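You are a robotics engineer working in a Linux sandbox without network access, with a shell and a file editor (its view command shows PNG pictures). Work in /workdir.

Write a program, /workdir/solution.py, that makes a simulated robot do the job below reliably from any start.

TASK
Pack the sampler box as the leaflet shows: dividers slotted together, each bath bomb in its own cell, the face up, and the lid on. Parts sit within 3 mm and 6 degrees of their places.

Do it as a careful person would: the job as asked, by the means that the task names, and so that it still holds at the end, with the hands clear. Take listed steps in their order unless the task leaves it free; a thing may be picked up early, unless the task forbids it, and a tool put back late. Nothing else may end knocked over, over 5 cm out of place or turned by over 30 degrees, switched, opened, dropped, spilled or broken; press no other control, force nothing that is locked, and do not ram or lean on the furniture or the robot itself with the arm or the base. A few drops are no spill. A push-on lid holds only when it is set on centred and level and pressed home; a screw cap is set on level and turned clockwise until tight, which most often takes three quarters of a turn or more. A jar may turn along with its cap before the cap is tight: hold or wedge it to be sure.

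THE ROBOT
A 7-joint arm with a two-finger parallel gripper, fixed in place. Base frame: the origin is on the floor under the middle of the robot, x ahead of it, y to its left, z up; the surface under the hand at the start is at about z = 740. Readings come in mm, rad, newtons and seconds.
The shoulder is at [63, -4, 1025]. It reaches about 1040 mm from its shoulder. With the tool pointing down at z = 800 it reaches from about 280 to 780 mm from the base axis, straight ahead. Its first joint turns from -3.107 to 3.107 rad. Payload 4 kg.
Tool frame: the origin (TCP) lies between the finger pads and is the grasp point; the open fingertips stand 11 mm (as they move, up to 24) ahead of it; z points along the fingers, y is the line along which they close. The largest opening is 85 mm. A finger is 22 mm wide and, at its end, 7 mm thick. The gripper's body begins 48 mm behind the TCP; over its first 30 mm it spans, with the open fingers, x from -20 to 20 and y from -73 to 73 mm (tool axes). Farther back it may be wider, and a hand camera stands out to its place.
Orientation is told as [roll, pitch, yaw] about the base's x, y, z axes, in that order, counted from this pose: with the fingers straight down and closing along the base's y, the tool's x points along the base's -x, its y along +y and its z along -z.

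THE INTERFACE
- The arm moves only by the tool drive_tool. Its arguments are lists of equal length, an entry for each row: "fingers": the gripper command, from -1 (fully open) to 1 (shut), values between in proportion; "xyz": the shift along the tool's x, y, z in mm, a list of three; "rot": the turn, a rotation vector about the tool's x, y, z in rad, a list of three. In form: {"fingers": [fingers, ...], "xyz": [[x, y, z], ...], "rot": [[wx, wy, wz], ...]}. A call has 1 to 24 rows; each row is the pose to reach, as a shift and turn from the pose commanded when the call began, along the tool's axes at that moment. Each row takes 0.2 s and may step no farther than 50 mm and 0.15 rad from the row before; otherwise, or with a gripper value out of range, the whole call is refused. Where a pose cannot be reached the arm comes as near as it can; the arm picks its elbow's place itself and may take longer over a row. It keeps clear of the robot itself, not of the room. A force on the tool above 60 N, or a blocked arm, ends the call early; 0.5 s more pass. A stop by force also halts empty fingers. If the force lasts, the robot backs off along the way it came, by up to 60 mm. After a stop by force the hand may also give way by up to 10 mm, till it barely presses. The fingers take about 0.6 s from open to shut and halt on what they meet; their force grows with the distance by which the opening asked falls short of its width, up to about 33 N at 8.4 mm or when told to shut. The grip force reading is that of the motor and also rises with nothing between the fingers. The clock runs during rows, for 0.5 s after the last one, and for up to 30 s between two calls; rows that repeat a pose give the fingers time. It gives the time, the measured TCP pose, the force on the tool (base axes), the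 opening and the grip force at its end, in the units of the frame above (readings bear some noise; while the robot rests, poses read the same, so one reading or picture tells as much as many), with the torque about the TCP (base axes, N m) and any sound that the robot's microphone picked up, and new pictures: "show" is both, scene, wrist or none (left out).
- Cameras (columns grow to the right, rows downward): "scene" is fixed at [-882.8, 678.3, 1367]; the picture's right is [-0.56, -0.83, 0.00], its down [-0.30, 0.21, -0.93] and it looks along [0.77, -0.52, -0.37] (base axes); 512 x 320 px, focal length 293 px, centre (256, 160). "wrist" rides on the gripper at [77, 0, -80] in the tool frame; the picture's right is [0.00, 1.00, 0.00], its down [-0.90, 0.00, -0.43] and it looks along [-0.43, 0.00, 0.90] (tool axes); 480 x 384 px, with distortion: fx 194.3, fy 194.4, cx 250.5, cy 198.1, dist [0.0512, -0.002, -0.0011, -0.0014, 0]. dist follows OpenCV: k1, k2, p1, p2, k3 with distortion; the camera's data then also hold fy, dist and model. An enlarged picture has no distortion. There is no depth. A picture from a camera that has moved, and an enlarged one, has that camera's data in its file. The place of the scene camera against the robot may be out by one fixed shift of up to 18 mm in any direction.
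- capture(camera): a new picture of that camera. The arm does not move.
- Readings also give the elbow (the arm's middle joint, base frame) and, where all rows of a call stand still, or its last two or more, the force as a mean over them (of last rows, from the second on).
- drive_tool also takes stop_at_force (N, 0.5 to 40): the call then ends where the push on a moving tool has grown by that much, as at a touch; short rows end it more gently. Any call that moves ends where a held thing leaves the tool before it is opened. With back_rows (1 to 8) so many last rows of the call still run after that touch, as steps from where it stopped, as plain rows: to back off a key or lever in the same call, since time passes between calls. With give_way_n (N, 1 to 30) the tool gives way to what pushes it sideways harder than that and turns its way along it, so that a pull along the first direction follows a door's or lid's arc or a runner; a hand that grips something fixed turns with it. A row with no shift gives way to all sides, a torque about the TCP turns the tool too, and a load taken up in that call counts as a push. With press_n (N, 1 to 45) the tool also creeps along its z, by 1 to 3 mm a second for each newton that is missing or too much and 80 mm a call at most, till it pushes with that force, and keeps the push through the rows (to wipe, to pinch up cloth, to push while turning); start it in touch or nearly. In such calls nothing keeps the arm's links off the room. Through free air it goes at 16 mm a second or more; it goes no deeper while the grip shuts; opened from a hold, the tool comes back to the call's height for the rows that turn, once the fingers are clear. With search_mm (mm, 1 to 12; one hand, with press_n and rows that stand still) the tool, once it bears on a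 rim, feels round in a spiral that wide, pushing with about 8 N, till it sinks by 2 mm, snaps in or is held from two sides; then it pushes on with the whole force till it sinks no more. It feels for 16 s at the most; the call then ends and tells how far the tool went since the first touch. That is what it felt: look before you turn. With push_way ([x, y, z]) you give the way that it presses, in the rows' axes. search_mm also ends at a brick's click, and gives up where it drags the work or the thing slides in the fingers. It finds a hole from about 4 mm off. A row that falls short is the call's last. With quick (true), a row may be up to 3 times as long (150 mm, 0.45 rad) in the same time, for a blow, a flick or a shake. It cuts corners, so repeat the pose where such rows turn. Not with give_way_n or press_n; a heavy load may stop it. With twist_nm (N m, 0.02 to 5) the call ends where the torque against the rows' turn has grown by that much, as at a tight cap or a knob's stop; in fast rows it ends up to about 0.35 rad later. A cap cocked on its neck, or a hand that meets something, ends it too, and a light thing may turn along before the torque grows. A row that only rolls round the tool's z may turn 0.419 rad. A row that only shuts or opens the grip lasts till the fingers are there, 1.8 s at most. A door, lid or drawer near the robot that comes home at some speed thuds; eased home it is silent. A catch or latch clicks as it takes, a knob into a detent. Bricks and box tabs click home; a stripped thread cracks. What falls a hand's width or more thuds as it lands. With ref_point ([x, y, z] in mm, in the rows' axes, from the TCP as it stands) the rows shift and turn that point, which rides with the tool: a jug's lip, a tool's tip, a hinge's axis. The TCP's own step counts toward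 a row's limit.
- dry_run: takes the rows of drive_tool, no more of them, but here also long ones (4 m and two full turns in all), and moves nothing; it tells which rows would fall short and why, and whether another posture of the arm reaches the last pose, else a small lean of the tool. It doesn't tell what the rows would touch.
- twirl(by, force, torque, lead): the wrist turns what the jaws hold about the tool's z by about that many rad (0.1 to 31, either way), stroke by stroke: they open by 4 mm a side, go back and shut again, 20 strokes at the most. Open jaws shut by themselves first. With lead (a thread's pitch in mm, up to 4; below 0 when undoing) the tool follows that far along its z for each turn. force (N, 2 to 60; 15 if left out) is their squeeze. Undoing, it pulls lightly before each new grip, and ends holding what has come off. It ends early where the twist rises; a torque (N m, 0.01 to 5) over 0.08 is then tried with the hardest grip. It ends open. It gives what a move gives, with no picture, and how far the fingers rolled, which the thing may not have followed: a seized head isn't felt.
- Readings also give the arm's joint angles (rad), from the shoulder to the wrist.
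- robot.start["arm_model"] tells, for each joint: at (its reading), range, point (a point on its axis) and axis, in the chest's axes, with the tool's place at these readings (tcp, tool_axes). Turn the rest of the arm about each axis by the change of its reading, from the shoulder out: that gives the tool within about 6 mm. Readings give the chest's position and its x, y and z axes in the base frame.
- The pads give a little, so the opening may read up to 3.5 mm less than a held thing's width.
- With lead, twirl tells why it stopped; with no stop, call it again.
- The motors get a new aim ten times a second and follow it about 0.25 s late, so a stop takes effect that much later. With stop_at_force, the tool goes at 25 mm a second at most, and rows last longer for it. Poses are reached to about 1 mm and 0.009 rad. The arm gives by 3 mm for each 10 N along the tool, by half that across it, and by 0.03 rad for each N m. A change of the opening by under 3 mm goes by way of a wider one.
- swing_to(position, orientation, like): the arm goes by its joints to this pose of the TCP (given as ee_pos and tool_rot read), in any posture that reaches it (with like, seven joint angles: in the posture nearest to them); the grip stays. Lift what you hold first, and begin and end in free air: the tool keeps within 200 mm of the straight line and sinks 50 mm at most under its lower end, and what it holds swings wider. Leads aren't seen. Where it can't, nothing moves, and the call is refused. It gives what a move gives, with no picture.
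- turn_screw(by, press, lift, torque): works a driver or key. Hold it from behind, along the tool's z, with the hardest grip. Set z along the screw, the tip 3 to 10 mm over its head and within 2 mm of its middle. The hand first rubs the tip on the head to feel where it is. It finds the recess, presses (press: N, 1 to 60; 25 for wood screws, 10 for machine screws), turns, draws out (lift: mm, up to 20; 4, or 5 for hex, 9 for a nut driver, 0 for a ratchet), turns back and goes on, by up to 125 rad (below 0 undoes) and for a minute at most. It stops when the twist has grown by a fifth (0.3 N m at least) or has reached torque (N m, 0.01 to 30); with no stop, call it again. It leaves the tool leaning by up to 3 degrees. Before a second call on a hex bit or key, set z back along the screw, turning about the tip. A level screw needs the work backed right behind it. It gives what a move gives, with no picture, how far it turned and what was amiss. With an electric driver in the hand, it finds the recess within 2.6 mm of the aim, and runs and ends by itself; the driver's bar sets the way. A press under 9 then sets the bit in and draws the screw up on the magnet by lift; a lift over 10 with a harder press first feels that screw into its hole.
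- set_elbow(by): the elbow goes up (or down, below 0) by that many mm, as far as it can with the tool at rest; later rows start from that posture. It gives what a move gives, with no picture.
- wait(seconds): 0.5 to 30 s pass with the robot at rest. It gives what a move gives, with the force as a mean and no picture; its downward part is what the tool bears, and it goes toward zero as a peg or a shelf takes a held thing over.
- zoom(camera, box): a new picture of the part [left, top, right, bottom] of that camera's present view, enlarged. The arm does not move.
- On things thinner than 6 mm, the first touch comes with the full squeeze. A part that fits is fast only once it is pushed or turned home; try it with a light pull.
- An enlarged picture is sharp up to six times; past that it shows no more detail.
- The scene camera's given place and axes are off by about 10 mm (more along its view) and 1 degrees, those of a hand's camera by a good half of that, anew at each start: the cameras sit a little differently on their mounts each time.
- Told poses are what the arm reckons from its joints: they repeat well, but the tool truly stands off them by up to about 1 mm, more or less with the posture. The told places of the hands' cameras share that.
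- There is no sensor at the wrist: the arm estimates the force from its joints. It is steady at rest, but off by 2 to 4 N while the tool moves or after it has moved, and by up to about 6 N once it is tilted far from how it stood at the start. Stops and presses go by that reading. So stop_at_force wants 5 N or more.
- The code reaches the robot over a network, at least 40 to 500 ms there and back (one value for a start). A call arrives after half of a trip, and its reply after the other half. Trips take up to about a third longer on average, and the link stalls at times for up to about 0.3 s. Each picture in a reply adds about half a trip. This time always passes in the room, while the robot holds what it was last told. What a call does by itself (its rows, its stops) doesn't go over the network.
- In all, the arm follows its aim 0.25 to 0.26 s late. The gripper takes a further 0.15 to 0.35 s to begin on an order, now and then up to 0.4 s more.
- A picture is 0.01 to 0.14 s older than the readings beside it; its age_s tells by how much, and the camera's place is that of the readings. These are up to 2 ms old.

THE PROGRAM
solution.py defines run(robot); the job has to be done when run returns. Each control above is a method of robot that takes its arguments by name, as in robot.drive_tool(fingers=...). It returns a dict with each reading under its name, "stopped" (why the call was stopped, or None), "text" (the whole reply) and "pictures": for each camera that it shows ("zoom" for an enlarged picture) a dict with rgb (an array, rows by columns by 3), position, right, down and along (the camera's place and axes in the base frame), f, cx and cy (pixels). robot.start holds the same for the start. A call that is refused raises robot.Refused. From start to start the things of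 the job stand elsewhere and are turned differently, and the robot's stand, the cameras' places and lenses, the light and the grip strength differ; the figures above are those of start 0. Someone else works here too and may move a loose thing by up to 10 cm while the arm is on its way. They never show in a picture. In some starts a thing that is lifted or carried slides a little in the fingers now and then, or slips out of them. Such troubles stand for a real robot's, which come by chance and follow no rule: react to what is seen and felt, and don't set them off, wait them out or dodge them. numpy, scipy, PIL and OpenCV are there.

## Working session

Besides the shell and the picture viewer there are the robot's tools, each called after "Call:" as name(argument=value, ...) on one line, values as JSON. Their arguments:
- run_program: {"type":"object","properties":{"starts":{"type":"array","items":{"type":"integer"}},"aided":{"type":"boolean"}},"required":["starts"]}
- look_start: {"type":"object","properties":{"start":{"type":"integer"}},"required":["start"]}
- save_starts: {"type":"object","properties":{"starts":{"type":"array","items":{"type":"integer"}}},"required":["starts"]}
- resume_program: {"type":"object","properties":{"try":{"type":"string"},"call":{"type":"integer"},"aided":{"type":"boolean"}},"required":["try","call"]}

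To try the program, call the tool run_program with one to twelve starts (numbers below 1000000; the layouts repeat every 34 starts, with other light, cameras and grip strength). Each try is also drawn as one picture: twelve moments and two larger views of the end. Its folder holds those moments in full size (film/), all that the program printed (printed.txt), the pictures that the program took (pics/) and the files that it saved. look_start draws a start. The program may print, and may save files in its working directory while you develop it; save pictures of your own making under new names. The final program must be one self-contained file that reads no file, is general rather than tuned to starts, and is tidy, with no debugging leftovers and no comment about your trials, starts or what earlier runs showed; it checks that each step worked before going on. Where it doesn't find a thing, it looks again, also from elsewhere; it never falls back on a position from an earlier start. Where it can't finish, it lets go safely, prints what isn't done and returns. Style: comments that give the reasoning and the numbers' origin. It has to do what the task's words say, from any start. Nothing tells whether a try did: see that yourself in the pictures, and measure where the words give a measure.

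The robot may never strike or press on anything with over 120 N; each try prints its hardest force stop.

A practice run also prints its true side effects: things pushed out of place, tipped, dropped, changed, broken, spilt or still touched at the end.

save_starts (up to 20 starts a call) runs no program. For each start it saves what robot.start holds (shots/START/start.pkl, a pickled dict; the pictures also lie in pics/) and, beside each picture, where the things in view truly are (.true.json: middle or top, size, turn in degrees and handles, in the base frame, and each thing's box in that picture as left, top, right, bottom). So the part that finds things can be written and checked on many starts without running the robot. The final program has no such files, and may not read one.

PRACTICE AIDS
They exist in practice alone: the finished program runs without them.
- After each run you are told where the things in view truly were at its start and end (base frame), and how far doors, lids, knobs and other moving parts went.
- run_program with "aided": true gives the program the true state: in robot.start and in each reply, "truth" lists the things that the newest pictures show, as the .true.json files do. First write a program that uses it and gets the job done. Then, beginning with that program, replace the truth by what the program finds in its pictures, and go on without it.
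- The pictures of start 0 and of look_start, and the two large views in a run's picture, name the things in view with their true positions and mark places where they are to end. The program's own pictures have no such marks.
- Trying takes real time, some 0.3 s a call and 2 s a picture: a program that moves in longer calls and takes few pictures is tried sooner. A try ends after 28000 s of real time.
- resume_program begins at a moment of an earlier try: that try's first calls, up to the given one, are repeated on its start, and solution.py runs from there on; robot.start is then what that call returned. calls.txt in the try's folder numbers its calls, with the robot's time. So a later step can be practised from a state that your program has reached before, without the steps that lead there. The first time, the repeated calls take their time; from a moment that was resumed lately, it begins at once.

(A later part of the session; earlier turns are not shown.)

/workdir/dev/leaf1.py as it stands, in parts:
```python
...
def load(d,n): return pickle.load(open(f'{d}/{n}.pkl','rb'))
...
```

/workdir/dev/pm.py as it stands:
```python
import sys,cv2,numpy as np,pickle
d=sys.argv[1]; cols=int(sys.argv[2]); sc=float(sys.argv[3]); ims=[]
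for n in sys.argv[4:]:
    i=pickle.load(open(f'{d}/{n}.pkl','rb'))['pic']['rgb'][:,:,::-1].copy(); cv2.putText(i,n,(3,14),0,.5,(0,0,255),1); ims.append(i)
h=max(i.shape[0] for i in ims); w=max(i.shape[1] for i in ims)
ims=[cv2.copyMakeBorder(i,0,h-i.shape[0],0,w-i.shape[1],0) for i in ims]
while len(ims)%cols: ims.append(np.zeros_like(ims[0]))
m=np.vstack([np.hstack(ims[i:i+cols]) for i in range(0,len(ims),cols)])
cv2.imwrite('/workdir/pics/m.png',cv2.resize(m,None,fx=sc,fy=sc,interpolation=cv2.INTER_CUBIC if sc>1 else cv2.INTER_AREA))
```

Call:
resume_program(try="009_start5", call=79, aided=true)

```text
start 5: the program ran to its end; ended at 350 s after 124 calls; force stops 0; side effects: none; picture: runs/011_start5/film.png
truly, at the start (base frame, mm): sampler box middle [438.0, 228.0, 763.0], turned 46.0 degrees; card divider middle [614.0, -31.0, 758.0], turned -40.0 degrees; card divider middle [635.0, -6.0, 758.0], turned -40.0 degrees; card divider middle [656.0, 19.0, 758.0], turned -40.0 degrees; card divider middle [677.0, 45.0, 758.0], turned -40.0 degrees; mini bath bomb middle [470.0, 404.0, 758.0], turned 98.0 degrees; mini bath bomb middle [486.0, 631.0, 758.0], turned -14.0 degrees; mini bath bomb middle [541.0, 440.0, 758.0], turned 144.0 degrees; mini bath bomb middle [301.0, 272.0, 758.0], turned 143.0 degrees; mini face bath bomb middle [179.0, 365.0, 751.0], turned -13.0 degrees; mini bath bomb middle [165.0, 641.0, 758.0], turned 24.0 degrees; mini bath bomb middle [80.0, 590.0, 758.0], turned -113.0 degrees; mini bath bomb middle [591.0, 395.0, 758.0], turned 52.0 degrees; mini bath bomb middle [243.0, 409.0, 762.0], turned 144.0 degrees; sampler lid middle [755.0, 140.0, 765.0], turned -40.0 degrees; divider pan middle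 [707.0, 82.0, 747.0], turned -40.0 degrees
truly, at the end (base frame, mm): sampler box middle [523.0, 448.0, 769.0], turned 55.0 degrees; card divider middle [547.0, 432.0, 762.0], turned 55.0 degrees; card divider middle [500.0, 465.0, 767.0], turned 55.0 degrees; card divider middle [507.0, 425.0, 764.0], turned -35.0 degrees; card divider middle [540.0, 472.0, 764.0], turned -34.0 degrees; mini bath bomb middle [454.0, 367.0, 758.0], turned -37.0 degrees; mini bath bomb middle [487.0, 643.0, 758.0], turned -18.0 degrees; mini bath bomb middle [301.0, 272.0, 758.0], turned 143.0 degrees; mini face bath bomb middle [346.0, 526.0, 755.0], turned -17.0 degrees; mini bath bomb middle [80.0, 693.0, 758.0], turned 24.0 degrees; mini bath bomb middle [80.0, 590.0, 758.0], turned -113.0 degrees; mini bath bomb middle [243.0, 409.0, 762.0], turned 144.0 degrees; sampler lid middle [436.0, 229.0, 761.0], turned -42.0 degrees; bath bomb pan middle [296.0, 487.0, 745.0], turned -45.0 degrees; red hose plug middle [362.0, 800.0, 785.0], turned -45.0 degrees; red air hose middle [206.0, 771.0, 751.0]
, -0.531, 0.042, 0.194], 'elbow': [187.8, 324.0, 1261.0], "joints allow a turn about the tool's z of": [5.76, -4.712], 'chest position': [-0.3, -0.5, 1024.8], 'chest axes': [[1.0, 0.0, 0.0003], [0.0, 1.0, 0.0004], [-0.0003, -0.0004, 1.0]]}
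SHORT {'stopped': None, 'clock': 229.9, 'ee_pos': [476.9, 620.9, 798.3], 'tool_rot': [0.024, 0.724, -2.327], 'force': [-3.9, -2.1, 21.4], 'mean force': [-3.69, -3.14, 20.78], 'torque': [-0.9, -0.67, -0.65], 'finger_gap': 33.9, 'grip_force': 28.6, 'joint angles': [1.223, 0.969, 0.304, 1.482, -0.531, 0.026, 0.194], 'elbow': [184.0, 325.0, 1262.0], "joints allow a turn about the tool's z of": [5.76, -4.712], 'chest position': [-0.5, -0.6, 1024.8], 'chest axes': [[1.0, 0.0, 0.0004], [0.0, 1.0, 0.0005], [-0.0004, -0.0005, 1.0]]}
STOP stopped in row 4: the held thing left the tool; the commanded pose is now the measured one [472.5, 616.9, 815.5] [-2.5, 1.6, 3.0]
>> mini bath bomb 40 5.5 (33.9, 28.6) 26.2 dz [-0.8 -1.1 -0.7] off [-29.1  90.4  -4. ] 0 -35.0
>> mini bath bomb 0 5.5 (27.2, 0.4) 27.2 dz [-0.6 -0.3 -1.5] off [11.7 51.  -4. ] 0 -35.0
>> mini bath bomb 22 5.5 (27.2, 0.1) 27.2 dz [ 0.2 -0.4 -1.3] off [-57.5  44.6  -4. ] 0 143.0
>> lid grip 40.3 35.9 [-4.4, -0.4, 0.6] [-0.21453669  0.28236371  0.43055451]
>> (array([755., 140., 835.]), 0, -40.0)
>> over (array([440., 231., 829.]), 0, -44.0) (array([519., 443., 770.]), 4, 55.0)
>> lid [2.5, 0] [-0.  -0.2 -2.7] [-3.4, -0.6, -0.6] [0.19, -0.64, -0.05] (array([441., 231., 787.]), 0, -44.0) (array([523., 448., 769.]), 4, 55.0)
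>> over (array([437., 230., 829.]), 0, -44.0) (array([523., 448., 769.]), 4, 55.0)
>> lid [0, 1.6] [ 0.3  0.6 -2.5] [-2.6, -0.4, -0.3] [0.09, -0.39, -0.02] (array([438., 231., 787.]), 0, -44.0) (array([523., 448., 769.]), 4, 55.0)
>> over (array([439., 229., 829.]), 0, -44.0) (array([523., 448., 769.]), 4, 55.0)
>> lid [0, 0] [ 0. -0. -3.] [-2.6, -1.5, 0.7] [0.16, -0.33, -0.02] (array([439., 230., 787.]), 0, -44.0) (array([523., 448., 769.]), 4, 55.0)
>> press [-0.3  0.2 -8.3] [-3.2, -1.6, -0.1] []
>> pull [0.2 0.2 8. ] [-3.3, -0.6, 1.2] (array([439., 230., 797.]), 0, -44.0) (array([523., 448., 769.]), 4, 55.0)
>> q [1.578, 0.983, 1.141, 1.204, -0.864, 1.445, -1.253] 348.2
>> q [1.379, 0.819, 0.6, 1.194, -0.449, 1.255, -1.496] 350.2 [329.9, 520.0, 900.0] : 0.2
joint angles: [1.379, 0.819, 0.6, 1.194, -0.449, 1.255, -1.496]
elbow: [125.0, 303.0, 1309.0]
chest position: [-0.1, -0.1, 1024.8]
chest axes: [[1.0, 0.0, 0.0], [0.0, 1.0, 0.0], [0.0, 0.0, 1.0]]
```

```bash
cd /workdir; grep '>>' runs/011_start5/printed.txt | head -8; python3 dev/pm.py runs/011_start5 2 1 side lh
```

```text
>> mini face bath bomb 0 1.5 (36.5, 21.2) 29.4 dz [-1.  -0.4 -2.1] off [-124. -113.   -4.] 0 -12.0
>> mini face bath bomb 0 3.5 (30.7, 5.6) 28.8 dz [ 0.1 -0.6 -2.5] off [-154. -143.   -4.] 0 -11.0
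>> mini face bath bomb 22 3.5 (35.8, 24.0) 35.8 dz [ 0.8 -0.2  0.2] off [9. 7. 0.] 0 -18.0
>> mini face bath bomb 0 2.5 (30.1, 2.3) 28.8 dz [0.2 0.3 3.7] off [-78.7 308.2   0. ] 0 -16.0
>> mini bath bomb 40 5.5 (33.9, 28.6) 26.2 dz [-0.8 -1.1 -0.7] off [-29.1  90.4  -4. ] 0 -35.0
>> mini bath bomb 0 5.5 (27.2, 0.4) 27.2 dz [-0.6 -0.3 -1.5] off [11.7 51.  -4. ] 0 -35.0
>> mini bath bomb 22 5.5 (27.2, 0.1) 27.2 dz [ 0.2 -0.4 -1.3] off [-57.5  44.6  -4. ] 0 143.0
>> lid grip 40.3 35.9 [-4.4, -0.4, 0.6] [-0.21453669  0.28236371  0.43055451]
```

View /workdir/pics/m.png

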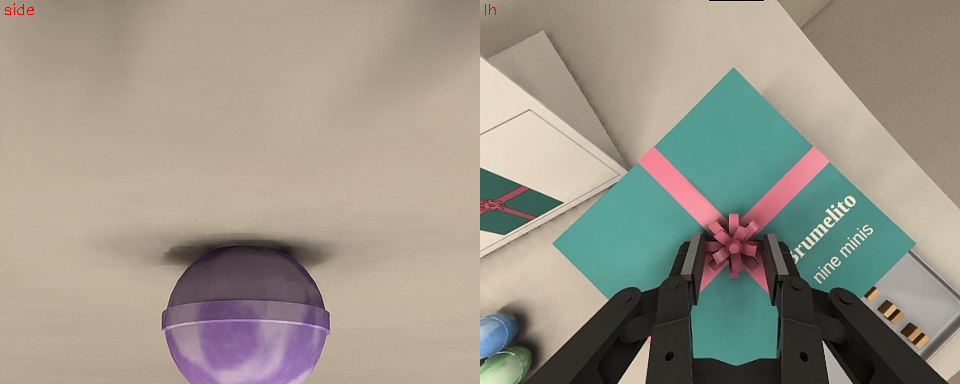

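```bash
cd /workdir; ls; ls dev runs; cat dev/arm0.py
```

```text
dev
pics
runs
shots
solution.py
start0
dev:
arm0.py
base.py
cal0.py
cal1.py
leaf0.py
leaf1.py
mont.py
pm.py

runs:
002_start1
004_start0
005_start0
006_start17
006_start19
006_start5
006_start9
007_start5
008_start5
009_start5
010_start5
011_start5
import numpy as np, cv2, pickle, time
from scipy.spatial.transform import Rotation as Rot
DOWN=np.diag([-1.,1.,-1.])
def rmat(rpy): return Rot.from_euler('xyz',rpy).as_matrix()@DOWN
def rpy(R): return Rot.from_matrix(R@DOWN).as_euler('xyz')
def rv(v): return cv2.Rodrigues(np.asarray(v,float))[0]
def lg(R): return Rot.from_matrix(R).as_rotvec()
def wrap(a): return (a+np.pi)%(2*np.pi)-np.pi
def ori(yaw,lean=0.,toward=0.):
    return rv(lean*np.array([np.sin(toward),-np.cos(toward),0]))@rv([0,0,yaw])@DOWN
class Kin:
    def __init__(s,start):
        m=start['arm_model']; C=np.array(start['chest axes'],float).T; c=np.array(start['chest position'],float)
        s.at=np.array(m['at']); s.lim=np.array(m['range'])
        s.pt=np.array(m['point'])@C.T+c; s.ax=np.array(m['axis'])@C.T; s.ax/=np.linalg.norm(s.ax,axis=1)[:,None]
        s.tcp=C@np.array(m['tcp'])+c; s.R=rmat(start['tool_rot'])
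        s.hub=s.pt[0,:2]
    def fk(s,q):
        R=np.eye(3); t=np.zeros(3); P=[];A=[]
        for i in range(7):
            P.append(R@s.pt[i]+t); A.append(R@s.ax[i])
            Q=rv(s.ax[i]*(q[i]-s.at[i])); t=t+R@(s.pt[i]-Q@s.pt[i]); R=R@Q
        return R@s.tcp+t,R@s.R,np.array(P),np.array(A)
    def az(s,p): return np.arctan2(p[1]-s.hub[1],p[0]-s.hub[0])
    def ik(s,p,R):
        w=p-R[:,2]*310; a=s.az(w); x=-R[:,0]
        q=np.array([a,.6,0,1.3,0,1.2,wrap(np.arctan2(x[1],x[0])-a-np.pi)])
        free=[0,1,3,4,5,6]
        for _ in range(60):
            pp,RR,P,A=s.fk(q)
            e=np.r_[(p-pp)/300,lg(R@RR.T)]
            if np.abs(e).max()<1e-3: q[6]=wrap(q[6]); return q
            J=np.vstack([np.cross(A,pp-P).T/300,A.T])[:,free]
            d=J.T@np.linalg.solve(J@J.T+1e-3*np.eye(6),e)
            q[free]+=d*min(1,.4/np.abs(d).max()); q[3]=max(q[3],.06)
        return None
class A:
    verbose=False
    def __init__(s,robot):
        s.r=robot; s.last=robot.start; s.sync(); s.f=-1.; s.k=Kin(robot.start); s.n=0
    def sync(s):
        s.p=np.array(s.last['ee_pos'],float); s.R=rmat(s.last['tool_rot'])
    def rep(s,tag):
        e=np.array(s.last['ee_pos'])-s.p
        print(tag,s.p.round(1),'err',e.round(1),lg(rmat(s.last['tool_rot'])@s.R.T).round(4),'F',s.last['force'],'gap',s.last['finger_gap'],'q',s.last['joint angles'],'t',s.last['clock'])
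    def swing(s,p,R):
        p=np.array(p,float); q=s.k.ik(p,R)
        if q is None: print('noik',p); return False
        try: s.last=s.r.swing_to(position=p.tolist(),orientation=rpy(R).tolist(),like=q.tolist())
        except s.r.Refused as e: print('refused',e); return False
        s.p=p; s.R=R
        if s.verbose: s.rep('swing')
        return True
    def go(s,p=None,R=None,f=None,step=45.,hold=1,**kw):
        p=s.p if p is None else np.array(p,float); R=s.R if R is None else R
        if f is not None: s.f=f
        while True:
            d=s.R.T@(p-s.p); w=lg(s.R.T@R)
            n=max(1,int(np.ceil(max(np.linalg.norm(d)/step,np.linalg.norm(w)/0.14))))
            m=min(n,24-hold)
            fr=[(i+1)/n for i in range(m)]
            fr+= [fr[-1]]*hold
            s.last=s.r.drive_tool(fingers=[s.f]*len(fr),xyz=[(d*t).tolist() for t in fr],rot=[(w*t).tolist() for t in fr],**kw)
            s.p=s.p+s.R@(d*fr[-1]); s.R=s.R@rv(w*fr[-1])
            if s.last['stopped']:
                print('STOP',s.last['stopped'],s.last['ee_pos'],s.last['force']); s.sync(); return s.last
            if m==n: break
        if s.verbose: s.rep('go')
        if np.linalg.norm(s.p-s.last['ee_pos'])>4 or np.linalg.norm(lg(rmat(s.last['tool_rot'])@s.R.T))>.03:
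            print('SHORT',{k:v for k,v in s.last.items() if k not in('text','truth','pictures')}); s.sync()
        return s.last
    def save(s,r,pic,name):
        pickle.dump(dict(pic=pic,last={k:v for k,v in r.items() if k!='pictures'}),open(name+'.pkl','wb'))
    def shot(s,name,cam='wrist'):
        r=s.r.capture(camera=cam); s.save(r,r['pictures'][cam],name); s.pic=r['pictures'][cam]; return r
    def zoom(s,box,name,cam='wrist'):
        r=s.r.zoom(camera=cam,box=box); s.save(r,r['pictures']['zoom'],name); return r
    def campose(s,target,R,dist):
        return np.array(target)-R@np.array([-.429,0,.903])*dist-R@np.array([77,0,-80.])
def truth(r,name):
    return [t for t in r['truth'] if t['name']==name]

def proj(pic,P):
    P=np.array(P)-pic['position']; x=P@pic['right']/(P@pic['along']); y=P@pic['down']/(P@pic['along'])
    if 'dist' in pic:
        r2=x*x+y*y; k=1+pic['dist'][0]*r2; x*=k; y*=k
    return pic['cx']+pic['f']*x,pic['cy']+pic['f']*y
def view(a,name,T,yaw,tilt,dist,half,up=80):
    "camera looks toward azimuth yaw, tilt from vertical (negative: camera on the far side)"
    R=ori(np.radians(yaw),np.radians(tilt-25.4),np.radians(yaw))
    p=a.campose(T,R,dist)
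    if a.p[2]<900: a.go(a.p+[0,0,up])
    if not a.swing(p+[0,0,up],R): return
    a.go(p,R,hold=2)
    a.zoom([int(250-half*1.25),int(198-half),int(250+half*1.25),int(198+half)],name)
```

```bash
cd /workdir; cat dev/cal1.py; cat dev/pm.py; cat dev/mont.py; cat solution.py | tail -150
```

```text
import sys; sys.path.insert(0,'/workdir/dev')
from cal0 import *
d='runs/008_start5'
V=[load(d,f'c{i}') for i in range(6)]+[load('runs/007_start5',f'c{i}') for i in range(8)]
g=np.array([[i,j] for i in(-1,0,1) for j in(-1,0,1)],float)
def model(y): 
    c,s=np.cos(y[3]),np.sin(y[3]); return np.c_[y[0]+y[4]*(g[:,0]*c-g[:,1]*s),y[1]+y[4]*(g[:,0]*s+g[:,1]*c),np.full(9,y[2])]
y0=np.array([438,228,742,np.radians(46),56]); obs=[]
for v in V:
    D=dots(v['pic']['rgb']); u=pr(v['pic'],v['last'],np.zeros(6),model(y0))
    o=[(k,D[np.argmin(np.linalg.norm(D[:,:2]-u[k],axis=1))]) for k in range(9) if np.linalg.norm(D[:,:2]-u[k],axis=1).min()<30]
    o=[(k,q) for k,q in o if q[2]>.7*np.median([q[2] for k,q in o])]
    obs.append(o)
def res(z,off=0):
    r=[]
    for v,o in zip(V,obs):
        u=pr(v['pic'],v['last'],z[:6],model(z[6:11]))
        r+=[(u[k]-q[:2]-off)/v['pic']['f']*260 for k,q in o]
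    return np.concatenate(r)
s=least_squares(res,np.r_[np.zeros(6),y0],args=(0,),x_scale=[1,1,1,.01,.01,.01,1,1,1,.01,1],loss='soft_l1',f_scale=.3)
X=s.x[:6]
if __name__=='__main__':
    print(s.x.round(4),np.degrees(s.x[9]),s.fun.std())
    i=0
    for o in obs:
        r=s.fun[i:i+2*len(o)].reshape(-1,2); i+=2*len(o); print(len(o),r.mean(0).round(2),r.std(0).round(2))
    def rect(name,O,ex,ey,w,h,sc):
        v=load(d,name); xs=np.arange(-w/2,w/2,1/sc); ys=np.arange(h/2,-h/2,-1/sc)
        P=(np.array(O)+xs[None,:,None]*ex+ys[:,None,None]*ey).reshape(-1,3)
        uv=pr(v['pic'],0,X,P).reshape(len(ys),len(xs),2).astype(np.float32)
        im=cv2.remap(v['pic']['rgb'],uv[...,0],uv[...,1],cv2.INTER_CUBIC)[:,:,::-1]
        im=(255*(im/255.)**.6).astype(np.uint8).copy()
        for k in range(-int(w/2)//5*5,int(w/2),5):
            for j in range(-int(h/2)//5*5,int(h/2),5): cv2.circle(im,(int((k+w/2)*sc),int((h/2-j)*sc)),3 if k==0 and j==0 else 1,(0,0,255),-1)
        return im
    ya=s.x[9]; u=np.array([np.cos(ya),np.sin(ya),0]); v=np.array([-u[1],u[0],0]); z=np.array([0,0,1.])
    B=np.r_[s.x[6:8],740+s.x[8]-743.1]
    a=rect('g1',B+u*78+v*28+z*25,-v,z,50,50,9)
    b=rect('g0',B+u*80+v*28+z*34,-v,u,50,50,9)
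    dd=np.array([np.cos(np.radians(-40)),np.sin(np.radians(-40)),0]); n=np.array([-dd[1],dd[0],0])
    c=rect('d0z0',np.array([614.4,-30,759.3])-n*1.5-dd*55,dd,z,80,50,9)
    e=rect('l0',np.array([755.4,141,780]),dd,n,60,60,9)
    f=rect('f1',np.array([179.4,366,751]),np.array([.5,.866,0]),z,60,60,9)
    g2=rect('d1',np.array([614.4,-30,773.3])+n*50-dd*55,dd,n,80,60,9)
    top=np.hstack([a,b,c]); bot=np.hstack([e,f,g2]); top=cv2.copyMakeBorder(top,0,0,0,bot.shape[1]-top.shape[1],0)
    cv2.imwrite('pics/m.png',np.vstack([top,bot]))
import sys,cv2,numpy as np,pickle
d=sys.argv[1]; cols=int(sys.argv[2]); sc=float(sys.argv[3]); ims=[]
for n in sys.argv[4:]:
    i=pickle.load(open(f'{d}/{n}.pkl','rb'))['pic']['rgb'][:,:,::-1].copy(); cv2.putText(i,n,(3,14),0,.5,(0,0,255),1); ims.append(i)
h=max(i.shape[0] for i in ims); w=max(i.shape[1] for i in ims)
ims=[cv2.copyMakeBorder(i,0,h-i.shape[0],0,w-i.shape[1],0) for i in ims]
while len(ims)%cols: ims.append(np.zeros_like(ims[0]))
m=np.vstack([np.hstack(ims[i:i+cols]) for i in range(0,len(ims),cols)])
cv2.imwrite('/workdir/pics/m.png',cv2.resize(m,None,fx=sc,fy=sc,interpolation=cv2.INTER_CUBIC if sc>1 else cv2.INTER_AREA))
import sys,cv2,numpy as np
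out=sys.argv[1]; cols=int(sys.argv[2]); sc=float(sys.argv[3]); fs=sys.argv[4:]
ims=[cv2.imread(f) for f in fs]
h=max(i.shape[0] for i in ims); w=max(i.shape[1] for i in ims)
ims=[cv2.copyMakeBorder(i,0,h-i.shape[0],0,w-i.shape[1],0) for i in ims]
while len(ims)%cols: ims.append(np.zeros_like(ims[0]))
m=np.vstack([np.hstack(ims[i:i+cols]) for i in range(0,len(ims),cols)])
cv2.imwrite(out,cv2.resize(m,None,fx=sc,fy=sc,interpolation=cv2.INTER_CUBIC if sc>1 else cv2.INTER_AREA))
import numpy as np, cv2, pickle, time
from scipy.spatial.transform import Rotation as Rot
DOWN=np.diag([-1.,1.,-1.])
def rmat(rpy): return Rot.from_euler('xyz',rpy).as_matrix()@DOWN
def rpy(R): return Rot.from_matrix(R@DOWN).as_euler('xyz')
def rv(v): return cv2.Rodrigues(np.asarray(v,float))[0]
def lg(R): return Rot.from_matrix(R).as_rotvec()
def wrap(a): return (a+np.pi)%(2*np.pi)-np.pi
def ori(yaw,lean=0.,toward=0.):
    return rv(lean*np.array([np.sin(toward),-np.cos(toward),0]))@rv([0,0,yaw])@DOWN
class Kin:
    def __init__(s,start):
        m=start['arm_model']; C=np.array(start['chest axes'],float).T; c=np.array(start['chest position'],float)
        s.at=np.array(m['at']); s.lim=np.array(m['range'])
        s.pt=np.array(m['point'])@C.T+c; s.ax=np.array(m['axis'])@C.T; s.ax/=np.linalg.norm(s.ax,axis=1)[:,None]
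        s.tcp=C@np.array(m['tcp'])+c; s.R=rmat(start['tool_rot'])
        s.hub=s.pt[0,:2]
    def fk(s,q):
        R=np.eye(3); t=np.zeros(3); P=[];A=[]
        for i in range(7):
            P.append(R@s.pt[i]+t); A.append(R@s.ax[i])
            Q=rv(s.ax[i]*(q[i]-s.at[i])); t=t+R@(s.pt[i]-Q@s.pt[i]); R=R@Q
        return R@s.tcp+t,R@s.R,np.array(P),np.array(A)
    def az(s,p): return np.arctan2(p[1]-s.hub[1],p[0]-s.hub[0])
    def ik(s,p,R):
        w=p-R[:,2]*310; a=s.az(w); x=-R[:,0]
        q=np.array([a,.6,0,1.3,0,1.2,wrap(np.arctan2(x[1],x[0])-a-np.pi)])
        free=[0,1,3,4,5,6]
        for _ in range(60):
            pp,RR,P,A=s.fk(q)
            e=np.r_[(p-pp)/300,lg(R@RR.T)]
            if np.abs(e).max()<1e-3: q[6]=wrap(q[6]); return q
            J=np.vstack([np.cross(A,pp-P).T/300,A.T])[:,free]
            d=J.T@np.linalg.solve(J@J.T+1e-3*np.eye(6),e)
            q[free]+=d*min(1,.4/np.abs(d).max()); q[3]=max(q[3],.06)
        return None
class A:
    verbose=False
    def __init__(s,robot):
        s.r=robot; s.last=robot.start; s.sync(); s.f=-1.; s.k=Kin(robot.start); s.n=0
    def sync(s):
        s.p=np.array(s.last['ee_pos'],float); s.R=rmat(s.last['tool_rot'])
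    def rep(s,tag):
        e=np.array(s.last['ee_pos'])-s.p
        print(tag,s.p.round(1),'err',e.round(1),lg(rmat(s.last['tool_rot'])@s.R.T).round(4),'F',s.last['force'],'gap',s.last['finger_gap'],'q',s.last['joint angles'],'t',s.last['clock'])
    def swing(s,p,R):
        p=np.array(p,float); q=s.k.ik(p,R)
        if q is None: print('noik',p); return False
        try: s.last=s.r.swing_to(position=p.tolist(),orientation=rpy(R).tolist(),like=q.tolist())
        except s.r.Refused as e: print('refused',e); return False
        s.p=p; s.R=R
        if s.verbose: s.rep('swing')
        return True
    def go(s,p=None,R=None,f=None,step=45.,hold=1,**kw):
        p=s.p if p is None else np.array(p,float); R=s.R if R is None else R
        if f is not None: s.f=f
        while True:
            d=s.R.T@(p-s.p); w=lg(s.R.T@R)
            n=max(1,int(np.ceil(max(np.linalg.norm(d)/step,np.linalg.norm(w)/0.14))))
            m=min(n,24-hold)
            fr=[(i+1)/n for i in range(m)]
            fr+= [fr[-1]]*hold
            s.last=s.r.drive_tool(fingers=[s.f]*len(fr),xyz=[(d*t).tolist() for t in fr],rot=[(w*t).tolist() for t in fr],**kw)
            s.p=s.p+s.R@(d*fr[-1]); s.R=s.R@rv(w*fr[-1])
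            if s.last['stopped']:
                print('STOP',s.last['stopped'],s.last['ee_pos'],s.last['force']); s.sync(); return s.last
            if m==n: break
        if s.verbose: s.rep('go')
        if np.linalg.norm(s.p-s.last['ee_pos'])>4 or np.linalg.norm(lg(rmat(s.last['tool_rot'])@s.R.T))>.03:
            print('SHORT',{k:v for k,v in s.last.items() if k not in('text','truth','pictures')}); s.sync()
        return s.last
    def save(s,r,pic,name):
        pickle.dump(dict(pic=pic,last={k:v for k,v in r.items() if k!='pictures'}),open(name+'.pkl','wb'))
    def shot(s,name,cam='wrist'):
        r=s.r.capture(camera=cam); s.save(r,r['pictures'][cam],name); s.pic=r['pictures'][cam]; return r
    def zoom(s,box,name,cam='wrist'):
        r=s.r.zoom(camera=cam,box=box); s.save(r,r['pictures']['zoom'],name); return r
    def campose(s,target,R,dist):
        return np.array(target)-R@np.array([-.429,0,.903])*dist-R@np.array([77,0,-80.])
def truth(r,name):
    return [t for t in r['truth'] if t['name']==name]

def proj(pic,P):
    P=np.array(P)-pic['position']; x=P@pic['right']/(P@pic['along']); y=P@pic['down']/(P@pic['along'])
    if 'dist' in pic:
        r2=x*x+y*y; k=1+pic['dist'][0]*r2; x*=k; y*=k
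    return pic['cx']+pic['f']*x,pic['cy']+pic['f']*y
def view(a,name,T,yaw,tilt,dist,half,up=80):
    "camera looks toward azimuth yaw, tilt from vertical (negative: camera on the far side)"
    R=ori(np.radians(yaw),np.radians(tilt-25.4),np.radians(yaw))
    p=a.campose(T,R,dist)
    if a.p[2]<900: a.go(a.p+[0,0,up])
    if not a.swing(p+[0,0,up],R): return
    a.go(p,R,hold=2)
    a.zoom([int(250-half*1.25),int(198-half),int(250+half*1.25),int(198+half)],name)
def G(g): return 1-g/42.5
def run(robot):
    a=A(robot); a.f=G(16); Z=np.array([0,0,1.])
    off=np.array([.3,.7,.3])
    ya=np.radians(46); u=np.array([np.cos(ya),np.sin(ya),0]); v=np.array([-u[1],u[0],0]); B=np.array([438.7,228.8,0.])
    def where(name,b):
        r=robot.zoom(camera='wrist',box=[150,100,350,260]); t=min([t for t in r['truth'] if t['name']==name],key=lambda t:np.linalg.norm(np.array(t['centre'])-b))
        return np.array(t['centre']),t['tilt'],t['yaw']
    def O(yaw,pitch): return rmat([0,np.radians(pitch),np.radians(yaw)])
    def mv(name,b,t,yaw,pitch,up,sq,rel,yaw2=None):
        R=O(yaw,pitch); back=-R[:,2]; p=b+off+back*(22.6+up)
        a.swing(p+Z*80,R); a.go(p+back*30,f=G(52),hold=2); a.go(p,step=10)
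        r=a.go(f=G(sq),hold=5); g=r['finger_gap'],r['grip_force']
        a.go(p+Z*70,step=25); R=O(yaw if yaw2 is None else yaw2,pitch); back=-R[:,2]; p=t+off+back*(22.6+up)
        a.go(p+Z*66,R,step=35); r=a.go(p+Z*30,hold=1); g2=r['finger_gap']
        r=a.go(p-Z*1.5,step=3,stop_at_force=7); dz=(r['ee_pos']-p).round(1)
        r=a.go(f=G(g2+rel),hold=4); a.go(a.p+back*30,step=8); a.go(a.p+back*50)
        n,tilt,yw=where(name,t); print('>>',name,pitch,up,g,g2,'dz',dz,'off',(n-t).round(1),tilt,yw); return n
    F='mini face bath bomb'; b=np.array([179,365,751.])
    b=mv(F,b,np.array([300,480,755.]),226,0,1.5,30,4)
    b=mv(F,b,np.array([330,510,755.]),226,0,3.5,29,4)
    b=mv(F,b,np.array([350,530,755.]),226,22,3.5,29,4)
    b=mv(F,b,B+Z*755,226,0,2.5,29,3)
    b=mv(F,b,np.array([350,530,755.]),226,0,2.5,29,4) if 0 else b
    N='mini bath bomb'
    mv(N,np.array([486,631,758.]),B+Z*762+u*56.7,226,40,5.5,27,4)
    mv(N,np.array([470,404,758.]),B+Z*762+u*56.7+v*56.7,226,0,5.5,27,4)
    mv(N,np.array([541,440,758.]),B+Z*762-u*56.7+v*56.7,226,22,5.5,27,4,136)
    a.go(a.p+Z*40); view(a,'side',[165,641,758],150,75,170,32); a.go(a.p+Z*60)
    # lid, leaned
    R=O(185,27); back=-R[:,2]; L=np.array([755.6,140,766.])+off; p=L+Z*7+back*22.3
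    a.swing(p+Z*100,R); a.go(p+back*40,f=G(60),hold=2); a.go(p,step=6,stop_at_force=8)
    r=a.go(f=1,hold=5); print('>> lid grip',r['finger_gap'],r['grip_force'],r['force'],r['ee_pos']-p)
    a.go(p+Z*70,step=10); a.shot('lh'); print('>>',where('sampler lid',L))
    R=O(181,27); back=-R[:,2]
    for e in ([2.5,0],[0,1.6],[0,0]):
        p=B+off+Z*(790+7)+back*22.3+u*e[0]+v*e[1]
        a.go(p+Z*40,R,step=30,hold=2); print('>> over',where('sampler lid',B),where('sampler box',B))
        r=a.go(p-Z*3,step=3,stop_at_force=8); print('>> lid',e,(r['ee_pos']-p).round(1),r['force'],r['torque'],where('sampler lid',B),where('sampler box',B))
    r=a.go(p-Z*9,step=1,stop_at_force=25); print('>> press',(r['ee_pos']-p).round(1),r['force'],[k for k in r if 'sound' in k or 'hear' in k])
    r=a.go(p+Z*8,step=2); print('>> pull',(r['ee_pos']-p).round(1),r['force'],where('sampler lid',B),where('sampler box',B))
    a.go(p,step=2); a.go(f=G(60),hold=4); a.go(a.p+Z*120)
    a.go([600,-100,900],O(200,0)); r=a.go([330,520,900],O(140,0)); print('>> q',r['joint angles'],r['clock']); r=robot.set_elbow(by=60); print('>> q',r['joint angles'],r['clock'],r['ee_pos'],r['text'][-200:])
```

View /workdir/start0/pics/000_scene.png

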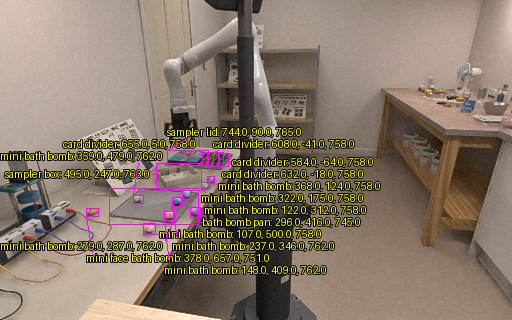

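```bash
cd /workdir; cat dev/cal0.py dev/leaf1.py; ls shots/0 shots/0/pics; python3 -c "
import pickle,json
s=pickle.load(open('shots/0/start.pkl','rb'))
print({k:(v if k not in('pictures','text') else '') for k,v in s.items()})
print({k:(v if k!='rgb' else v.shape) for k,v in s['pictures']['wrist'].items()})
for t in json.load(open('shots/0/pics/000_scene.true.json')): print(t)
"; python3 dev/pm.py runs/006_start5 2 1.3 s0 s1 s2
```

```text
import sys; sys.path.insert(0,'/workdir/dev')
from arm0 import *
from scipy.optimize import least_squares
def load(d,n): return pickle.load(open(f'{d}/{n}.pkl','rb'))
def cam(pic,last,x):
    C=np.array([pic['right'],pic['down'],pic['along']]).T
    return pic['position']+C@x[:3],C@rv(x[3:6])
def pr(pic,last,x,P):
    p,C=cam(pic,last,x); Q=(P-p)@C
    return np.c_[pic['cx']+pic['f']*Q[:,0]/Q[:,2],pic['cy']+pic['f']*Q[:,1]/Q[:,2]]
def dots(rgb):
    lab=cv2.cvtColor(cv2.GaussianBlur(rgb,(0,0),1),cv2.COLOR_RGB2LAB).astype(float)
    ab=lab[...,1:]-np.median(lab[100:280,150:330,1:].reshape(-1,2),0)
    ch=np.linalg.norm(ab,axis=2)
    n,l,st,ce=cv2.connectedComponentsWithStats((ch>12).astype(np.uint8)); out=[]
    for i in range(1,n):
        if st[i,4]<150 or st[i,4]>3000 or st[i,4]<.68*st[i,2]*st[i,3]: continue
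        m=cv2.dilate((l==i).astype(np.uint8),np.ones((5,5)))>0
        c=np.median(ab[l==i],0); w=np.clip((ab@c/(c@c)-.3)/.4,0,1)*m
        yy,xx=np.mgrid[:384,:480]
        out.append([(w*xx).sum()/w.sum(),(w*yy).sum()/w.sum(),w.sum()])
    return np.array(out)
if __name__=='__main__':
    d='runs/007_start5'
    V=[load(d,f'c{i}') for i in range(8)]
    g=np.array([[i,j] for i in(-1,0,1) for j in(-1,0,1)],float)
    def model(y): 
        c,s=np.cos(y[3]),np.sin(y[3]); return np.c_[y[0]+y[4]*(g[:,0]*c-g[:,1]*s),y[1]+y[4]*(g[:,0]*s+g[:,1]*c),np.full(9,y[2])]
    y0=np.array([438,228,742,np.radians(46),56]); obs=[]
    for v in V:
        D=dots(v['pic']['rgb']); u=pr(v['pic'],v['last'],np.zeros(6),model(y0))
        o=[(k,D[np.argmin(np.linalg.norm(D[:,:2]-u[k],axis=1))]) for k in range(9) if np.linalg.norm(D[:,:2]-u[k],axis=1).min()<30]
        o=[(k,q) for k,q in o if q[2]>.8*np.median([q[2] for k,q in o])]
        obs.append(o); print(len(o),v['pic']['f'],v['pic']['cx'],v['pic']['cy'],np.sqrt(o[len(o)//2][1][2]/np.pi)/v['pic']['f']*260)
    def res(z,off=0):
        r=[]
        for v,o in zip(V,obs):
            u=pr(v['pic'],v['last'],z[:6],model(z[6:11]))
            r+=[(u[k]-q[:2]-off)/v['pic']['f']*260 for k,q in o]
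        return np.concatenate(r)
    for off in(0,.5):
        s=least_squares(res,np.r_[np.zeros(6),y0],args=(off,),x_scale=[1,1,1,.01,.01,.01,1,1,1,.01,1])
        print(s.x.round(4),np.degrees(s.x[9]),s.fun.std())
    i=0
    for o in obs:
        r=s.fun[i:i+2*len(o)].reshape(-1,2); i+=2*len(o); print(r.mean(0).round(2),r.std(0).round(2))
    print(np.sqrt(np.diag(np.linalg.inv(s.jac.T@s.jac)))*.2)
import sys; sys.path.insert(0,'/workdir/dev')
from arm0 import *
def load(d,n): return pickle.load(open(f'{d}/{n}.pkl','rb'))
def projn(pic,P):
    Q=P-pic['position']; z=Q@pic['along']; x=Q@pic['right']/z; y=Q@pic['down']/z
    if 'dist' in pic:
        r2=x*x+y*y; k=1+pic['dist'][0]*r2+pic['dist'][1]*r2*r2; x=x*k; y=y*k
    return np.stack([pic['cx']+pic['f']*x-.5,pic['cy']+pic['f']*y-.5],-1)
def frame(c,yaw):
    e=np.array([np.cos(np.radians(yaw)),np.sin(np.radians(yaw)),0]); n=np.array([-e[1],e[0],0]); return np.r_[c,740],e,n
ims=[]; z=np.array([0,0,1.])
for d,nm,c,yaw in(('runs/005_start0','leaf',[688,464],-43),('runs/006_start5','s1',[741,477],-48),('runs/006_start9','s0',[712,527],44)):
    pic=load(d,nm)['pic']; c,e,n=frame(c,yaw)
    up=(n*np.sin(.49)+z*np.cos(.49)); foot=c-n*96.5+z*3
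    xs=np.arange(-230,230,1.); ys=np.arange(300,-20,-1.)
    uv=projn(pic,foot+xs[None,:,None]*e+ys[:,None,None]*up).astype(np.float32)
    im=cv2.remap(pic['rgb'],uv[...,0],uv[...,1],cv2.INTER_CUBIC)[:,:,::-1].copy()
    for k in range(-200,201,50):
        for j in range(0,350,50): cv2.circle(im,(k+230,300-j),2,(0,0,255),-1)
    ims.append(im)
top=np.hstack(ims); ims=[]
def hand(gap):
    tip=np.interp(gap,[20,42,60,85],[24,22.3,18.8,11]); S=[]
    for s in(-1,1):
        S+=[[x,s*(gap/2+3.5),tip-zz,3.5] for x in(-7.5,7.5) for zz in(3.5,14,25)]
        S+=[[0,s*(gap/2+10),tip-40,14],[0,s*(gap/2+20),tip-55,15],[0,s*53,-65,20],[0,s*25,-68,22],[0,s*48,-88,18],[62,s*25,-155,24]]
    S+=[[0,0,zz,46] for zz in(-105,-140,-180,-220,-260,-300)]+[[82,0,-92,28],[55,0,-105,20],[-50,0,-118,24]]
    return np.array(S,float)
for nm,yaw in(('h0',165),('h1',255)):
    pic=load('runs/008_start5',nm)['pic']; R=ori(np.radians(yaw)); S=hand(85); P=np.array([200,400,950])+S[:,:3]@R.T
    im=cv2.resize(pic['rgb'][:,:,::-1],None,fx=2.3,fy=2.3,interpolation=cv2.INTER_CUBIC); uv=projn(pic,P); sh=np.array([253.,217.5])-(uv[[0,3,12,15]]).mean(0) if nm=='h0' else sh
    for q,s,p in zip((uv+sh)*2.3,S,P): cv2.circle(im,tuple(int(v) for v in q),int(s[3]*2.3*pic['f']/((p-pic['position'])@pic['along'])),(0,0,255),1)
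    ims.append(im[:600,220:910])
cv2.imwrite('pics/m.png',np.vstack([top,np.hstack(ims)]))
for r in ['006_start5','006_start9','006_start17','006_start19']:
    v=load('runs/'+r,'s1'); pic=v['pic']; i=pic['rgb'].astype(float)+8; L=np.log(i[...,[0,2]]/i[...,1:2]); g=i[...,1]; ref=np.median(L[g>np.percentile(g,60)],0); L=L-ref
    out=[]
    for t in v['last']['truth']:
        if 'bomb' in t['name'] and 'pan' not in t['name']:
            x,y=projn(pic,np.array(t['centre'])).round().astype(int)
            if y<215: m=np.median(L[y-4:y+5,x-4:x+5].reshape(-1,2),0); out.append((int(np.degrees(np.arctan2(m[1],m[0]))),round(float(np.hypot(*m)),2)))
    print(r,ref.round(2),sorted(out))
for nm,pts in(('d1',dict(tealtop=(240,243),goldtop=(240,171),goldside=(240,107),lid=(120,15),lidside=(120,42),ribbon=(242,15),pan=(240,140),block=(128,163))),('c0',{}),('l2',dict(leafteal=(55,40)))):
    i=load('runs/008_start5',nm)['pic']['rgb'].astype(float)+8; L=np.log(i[...,[0,2]]/i[...,1:2])-[.07,-.1]
    for k,(x,y) in pts.items(): m=L[y,x]; print(k,i[y,x]-8,int(np.degrees(np.arctan2(m[1],m[0]))),round(float(np.hypot(*m)),2))
    if not pts:
        from cal0 import dots
        print([(int(np.degrees(np.arctan2(*L[int(y),int(x)][::-1]))),round(float(np.hypot(*L[int(y),int(x)])),2)) for x,y,_ in dots((i-8).astype(np.uint8))], L[192,200])
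shots/0:
pics
start.pkl

shots/0/pics:
000_scene.json
000_scene.png
000_scene.true.json
000_wrist.json
000_wrist.png
000_wrist.true.json
{'stopped': None, 'text': '', 'clock': 0.0, 'ee_pos': [344.6, 257.3, 990.2], 'tool_rot': [0.0, 0.002, 0.002], 'force': [0.0, 0.0, 0.0], 'torque': [0.0, 0.0, 0.0], 'finger_gap': 85.3, 'grip_force': 0.0, 'joint angles': [0.599, 0.246, -0.166, 1.766, 0.044, 1.133, 2.365], 'elbow': [147.2, 52.9, 1433.2], 'chest position': [-0.0, 0.0, 1024.7], 'chest axes': [[1.0, 0.0, 0.0], [0.0, 1.0, 0.0], [0.0, 0.0, 1.0]], 'pictures': '', 'arm_model': {'at': [0.59935, 0.24679, -0.16528, 1.7668, 0.04416, 1.13289, 2.36422], 'range': [[-3.05433, 3.05433], [-2.19911, 2.19911], [-3.05433, 3.05433], [0.03491, 2.53073], [-3.05433, 3.05433], [-2.04204, 2.04204], [-3.05433, 3.05433]], 'point': [[60.0, 0.0, -128.4], [63.0, -4.4, 0.0], [109.1, 19.3, 204.0], [147.1, 52.9, 408.3], [277.0, 190.0, 319.9], [345.2, 257.4, 274.9], [344.9, 257.4, 107.4]], 'axis': [[0.0, 0.0, 1.0], [-0.564, 0.8257, 0.0], [-0.2017, -0.1378, -0.9697], [-0.6881, 0.7245, 0.0402], [-0.6444, -0.6356, 0.4251], [-0.7022, 0.712, 0.0002], [0.001, 0.0008, 1.0]], 'slides': [False, False, False, False, False, False, False], 'tcp': [344.7, 257.3, -34.6], 'tool_axes': [[-1.0, -0.0011, 0.001], [-0.0011, 1.0, -0.0008], [-0.001, -0.0008, -1.0]]}}
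{'position': array([ 267. ,  257.4, 1070.2]), 'right': array([-1.0e-04,  1.0e+00, -1.6e-03]), 'down': array([9.038e-01, 8.000e-04, 4.280e-01]), 'along': array([ 0.428 , -0.0014, -0.9038]), 'f': 194.3, 'cx': 250.5, 'cy': 198.1, 'fy': 194.4, 'dist': array([ 0.0512, -0.002 , -0.0011, -0.0014,  0.    ]), 'model': 'radial', 'age_s': 0.016, 'rgb': (384, 480, 3)}
time_s
things
```

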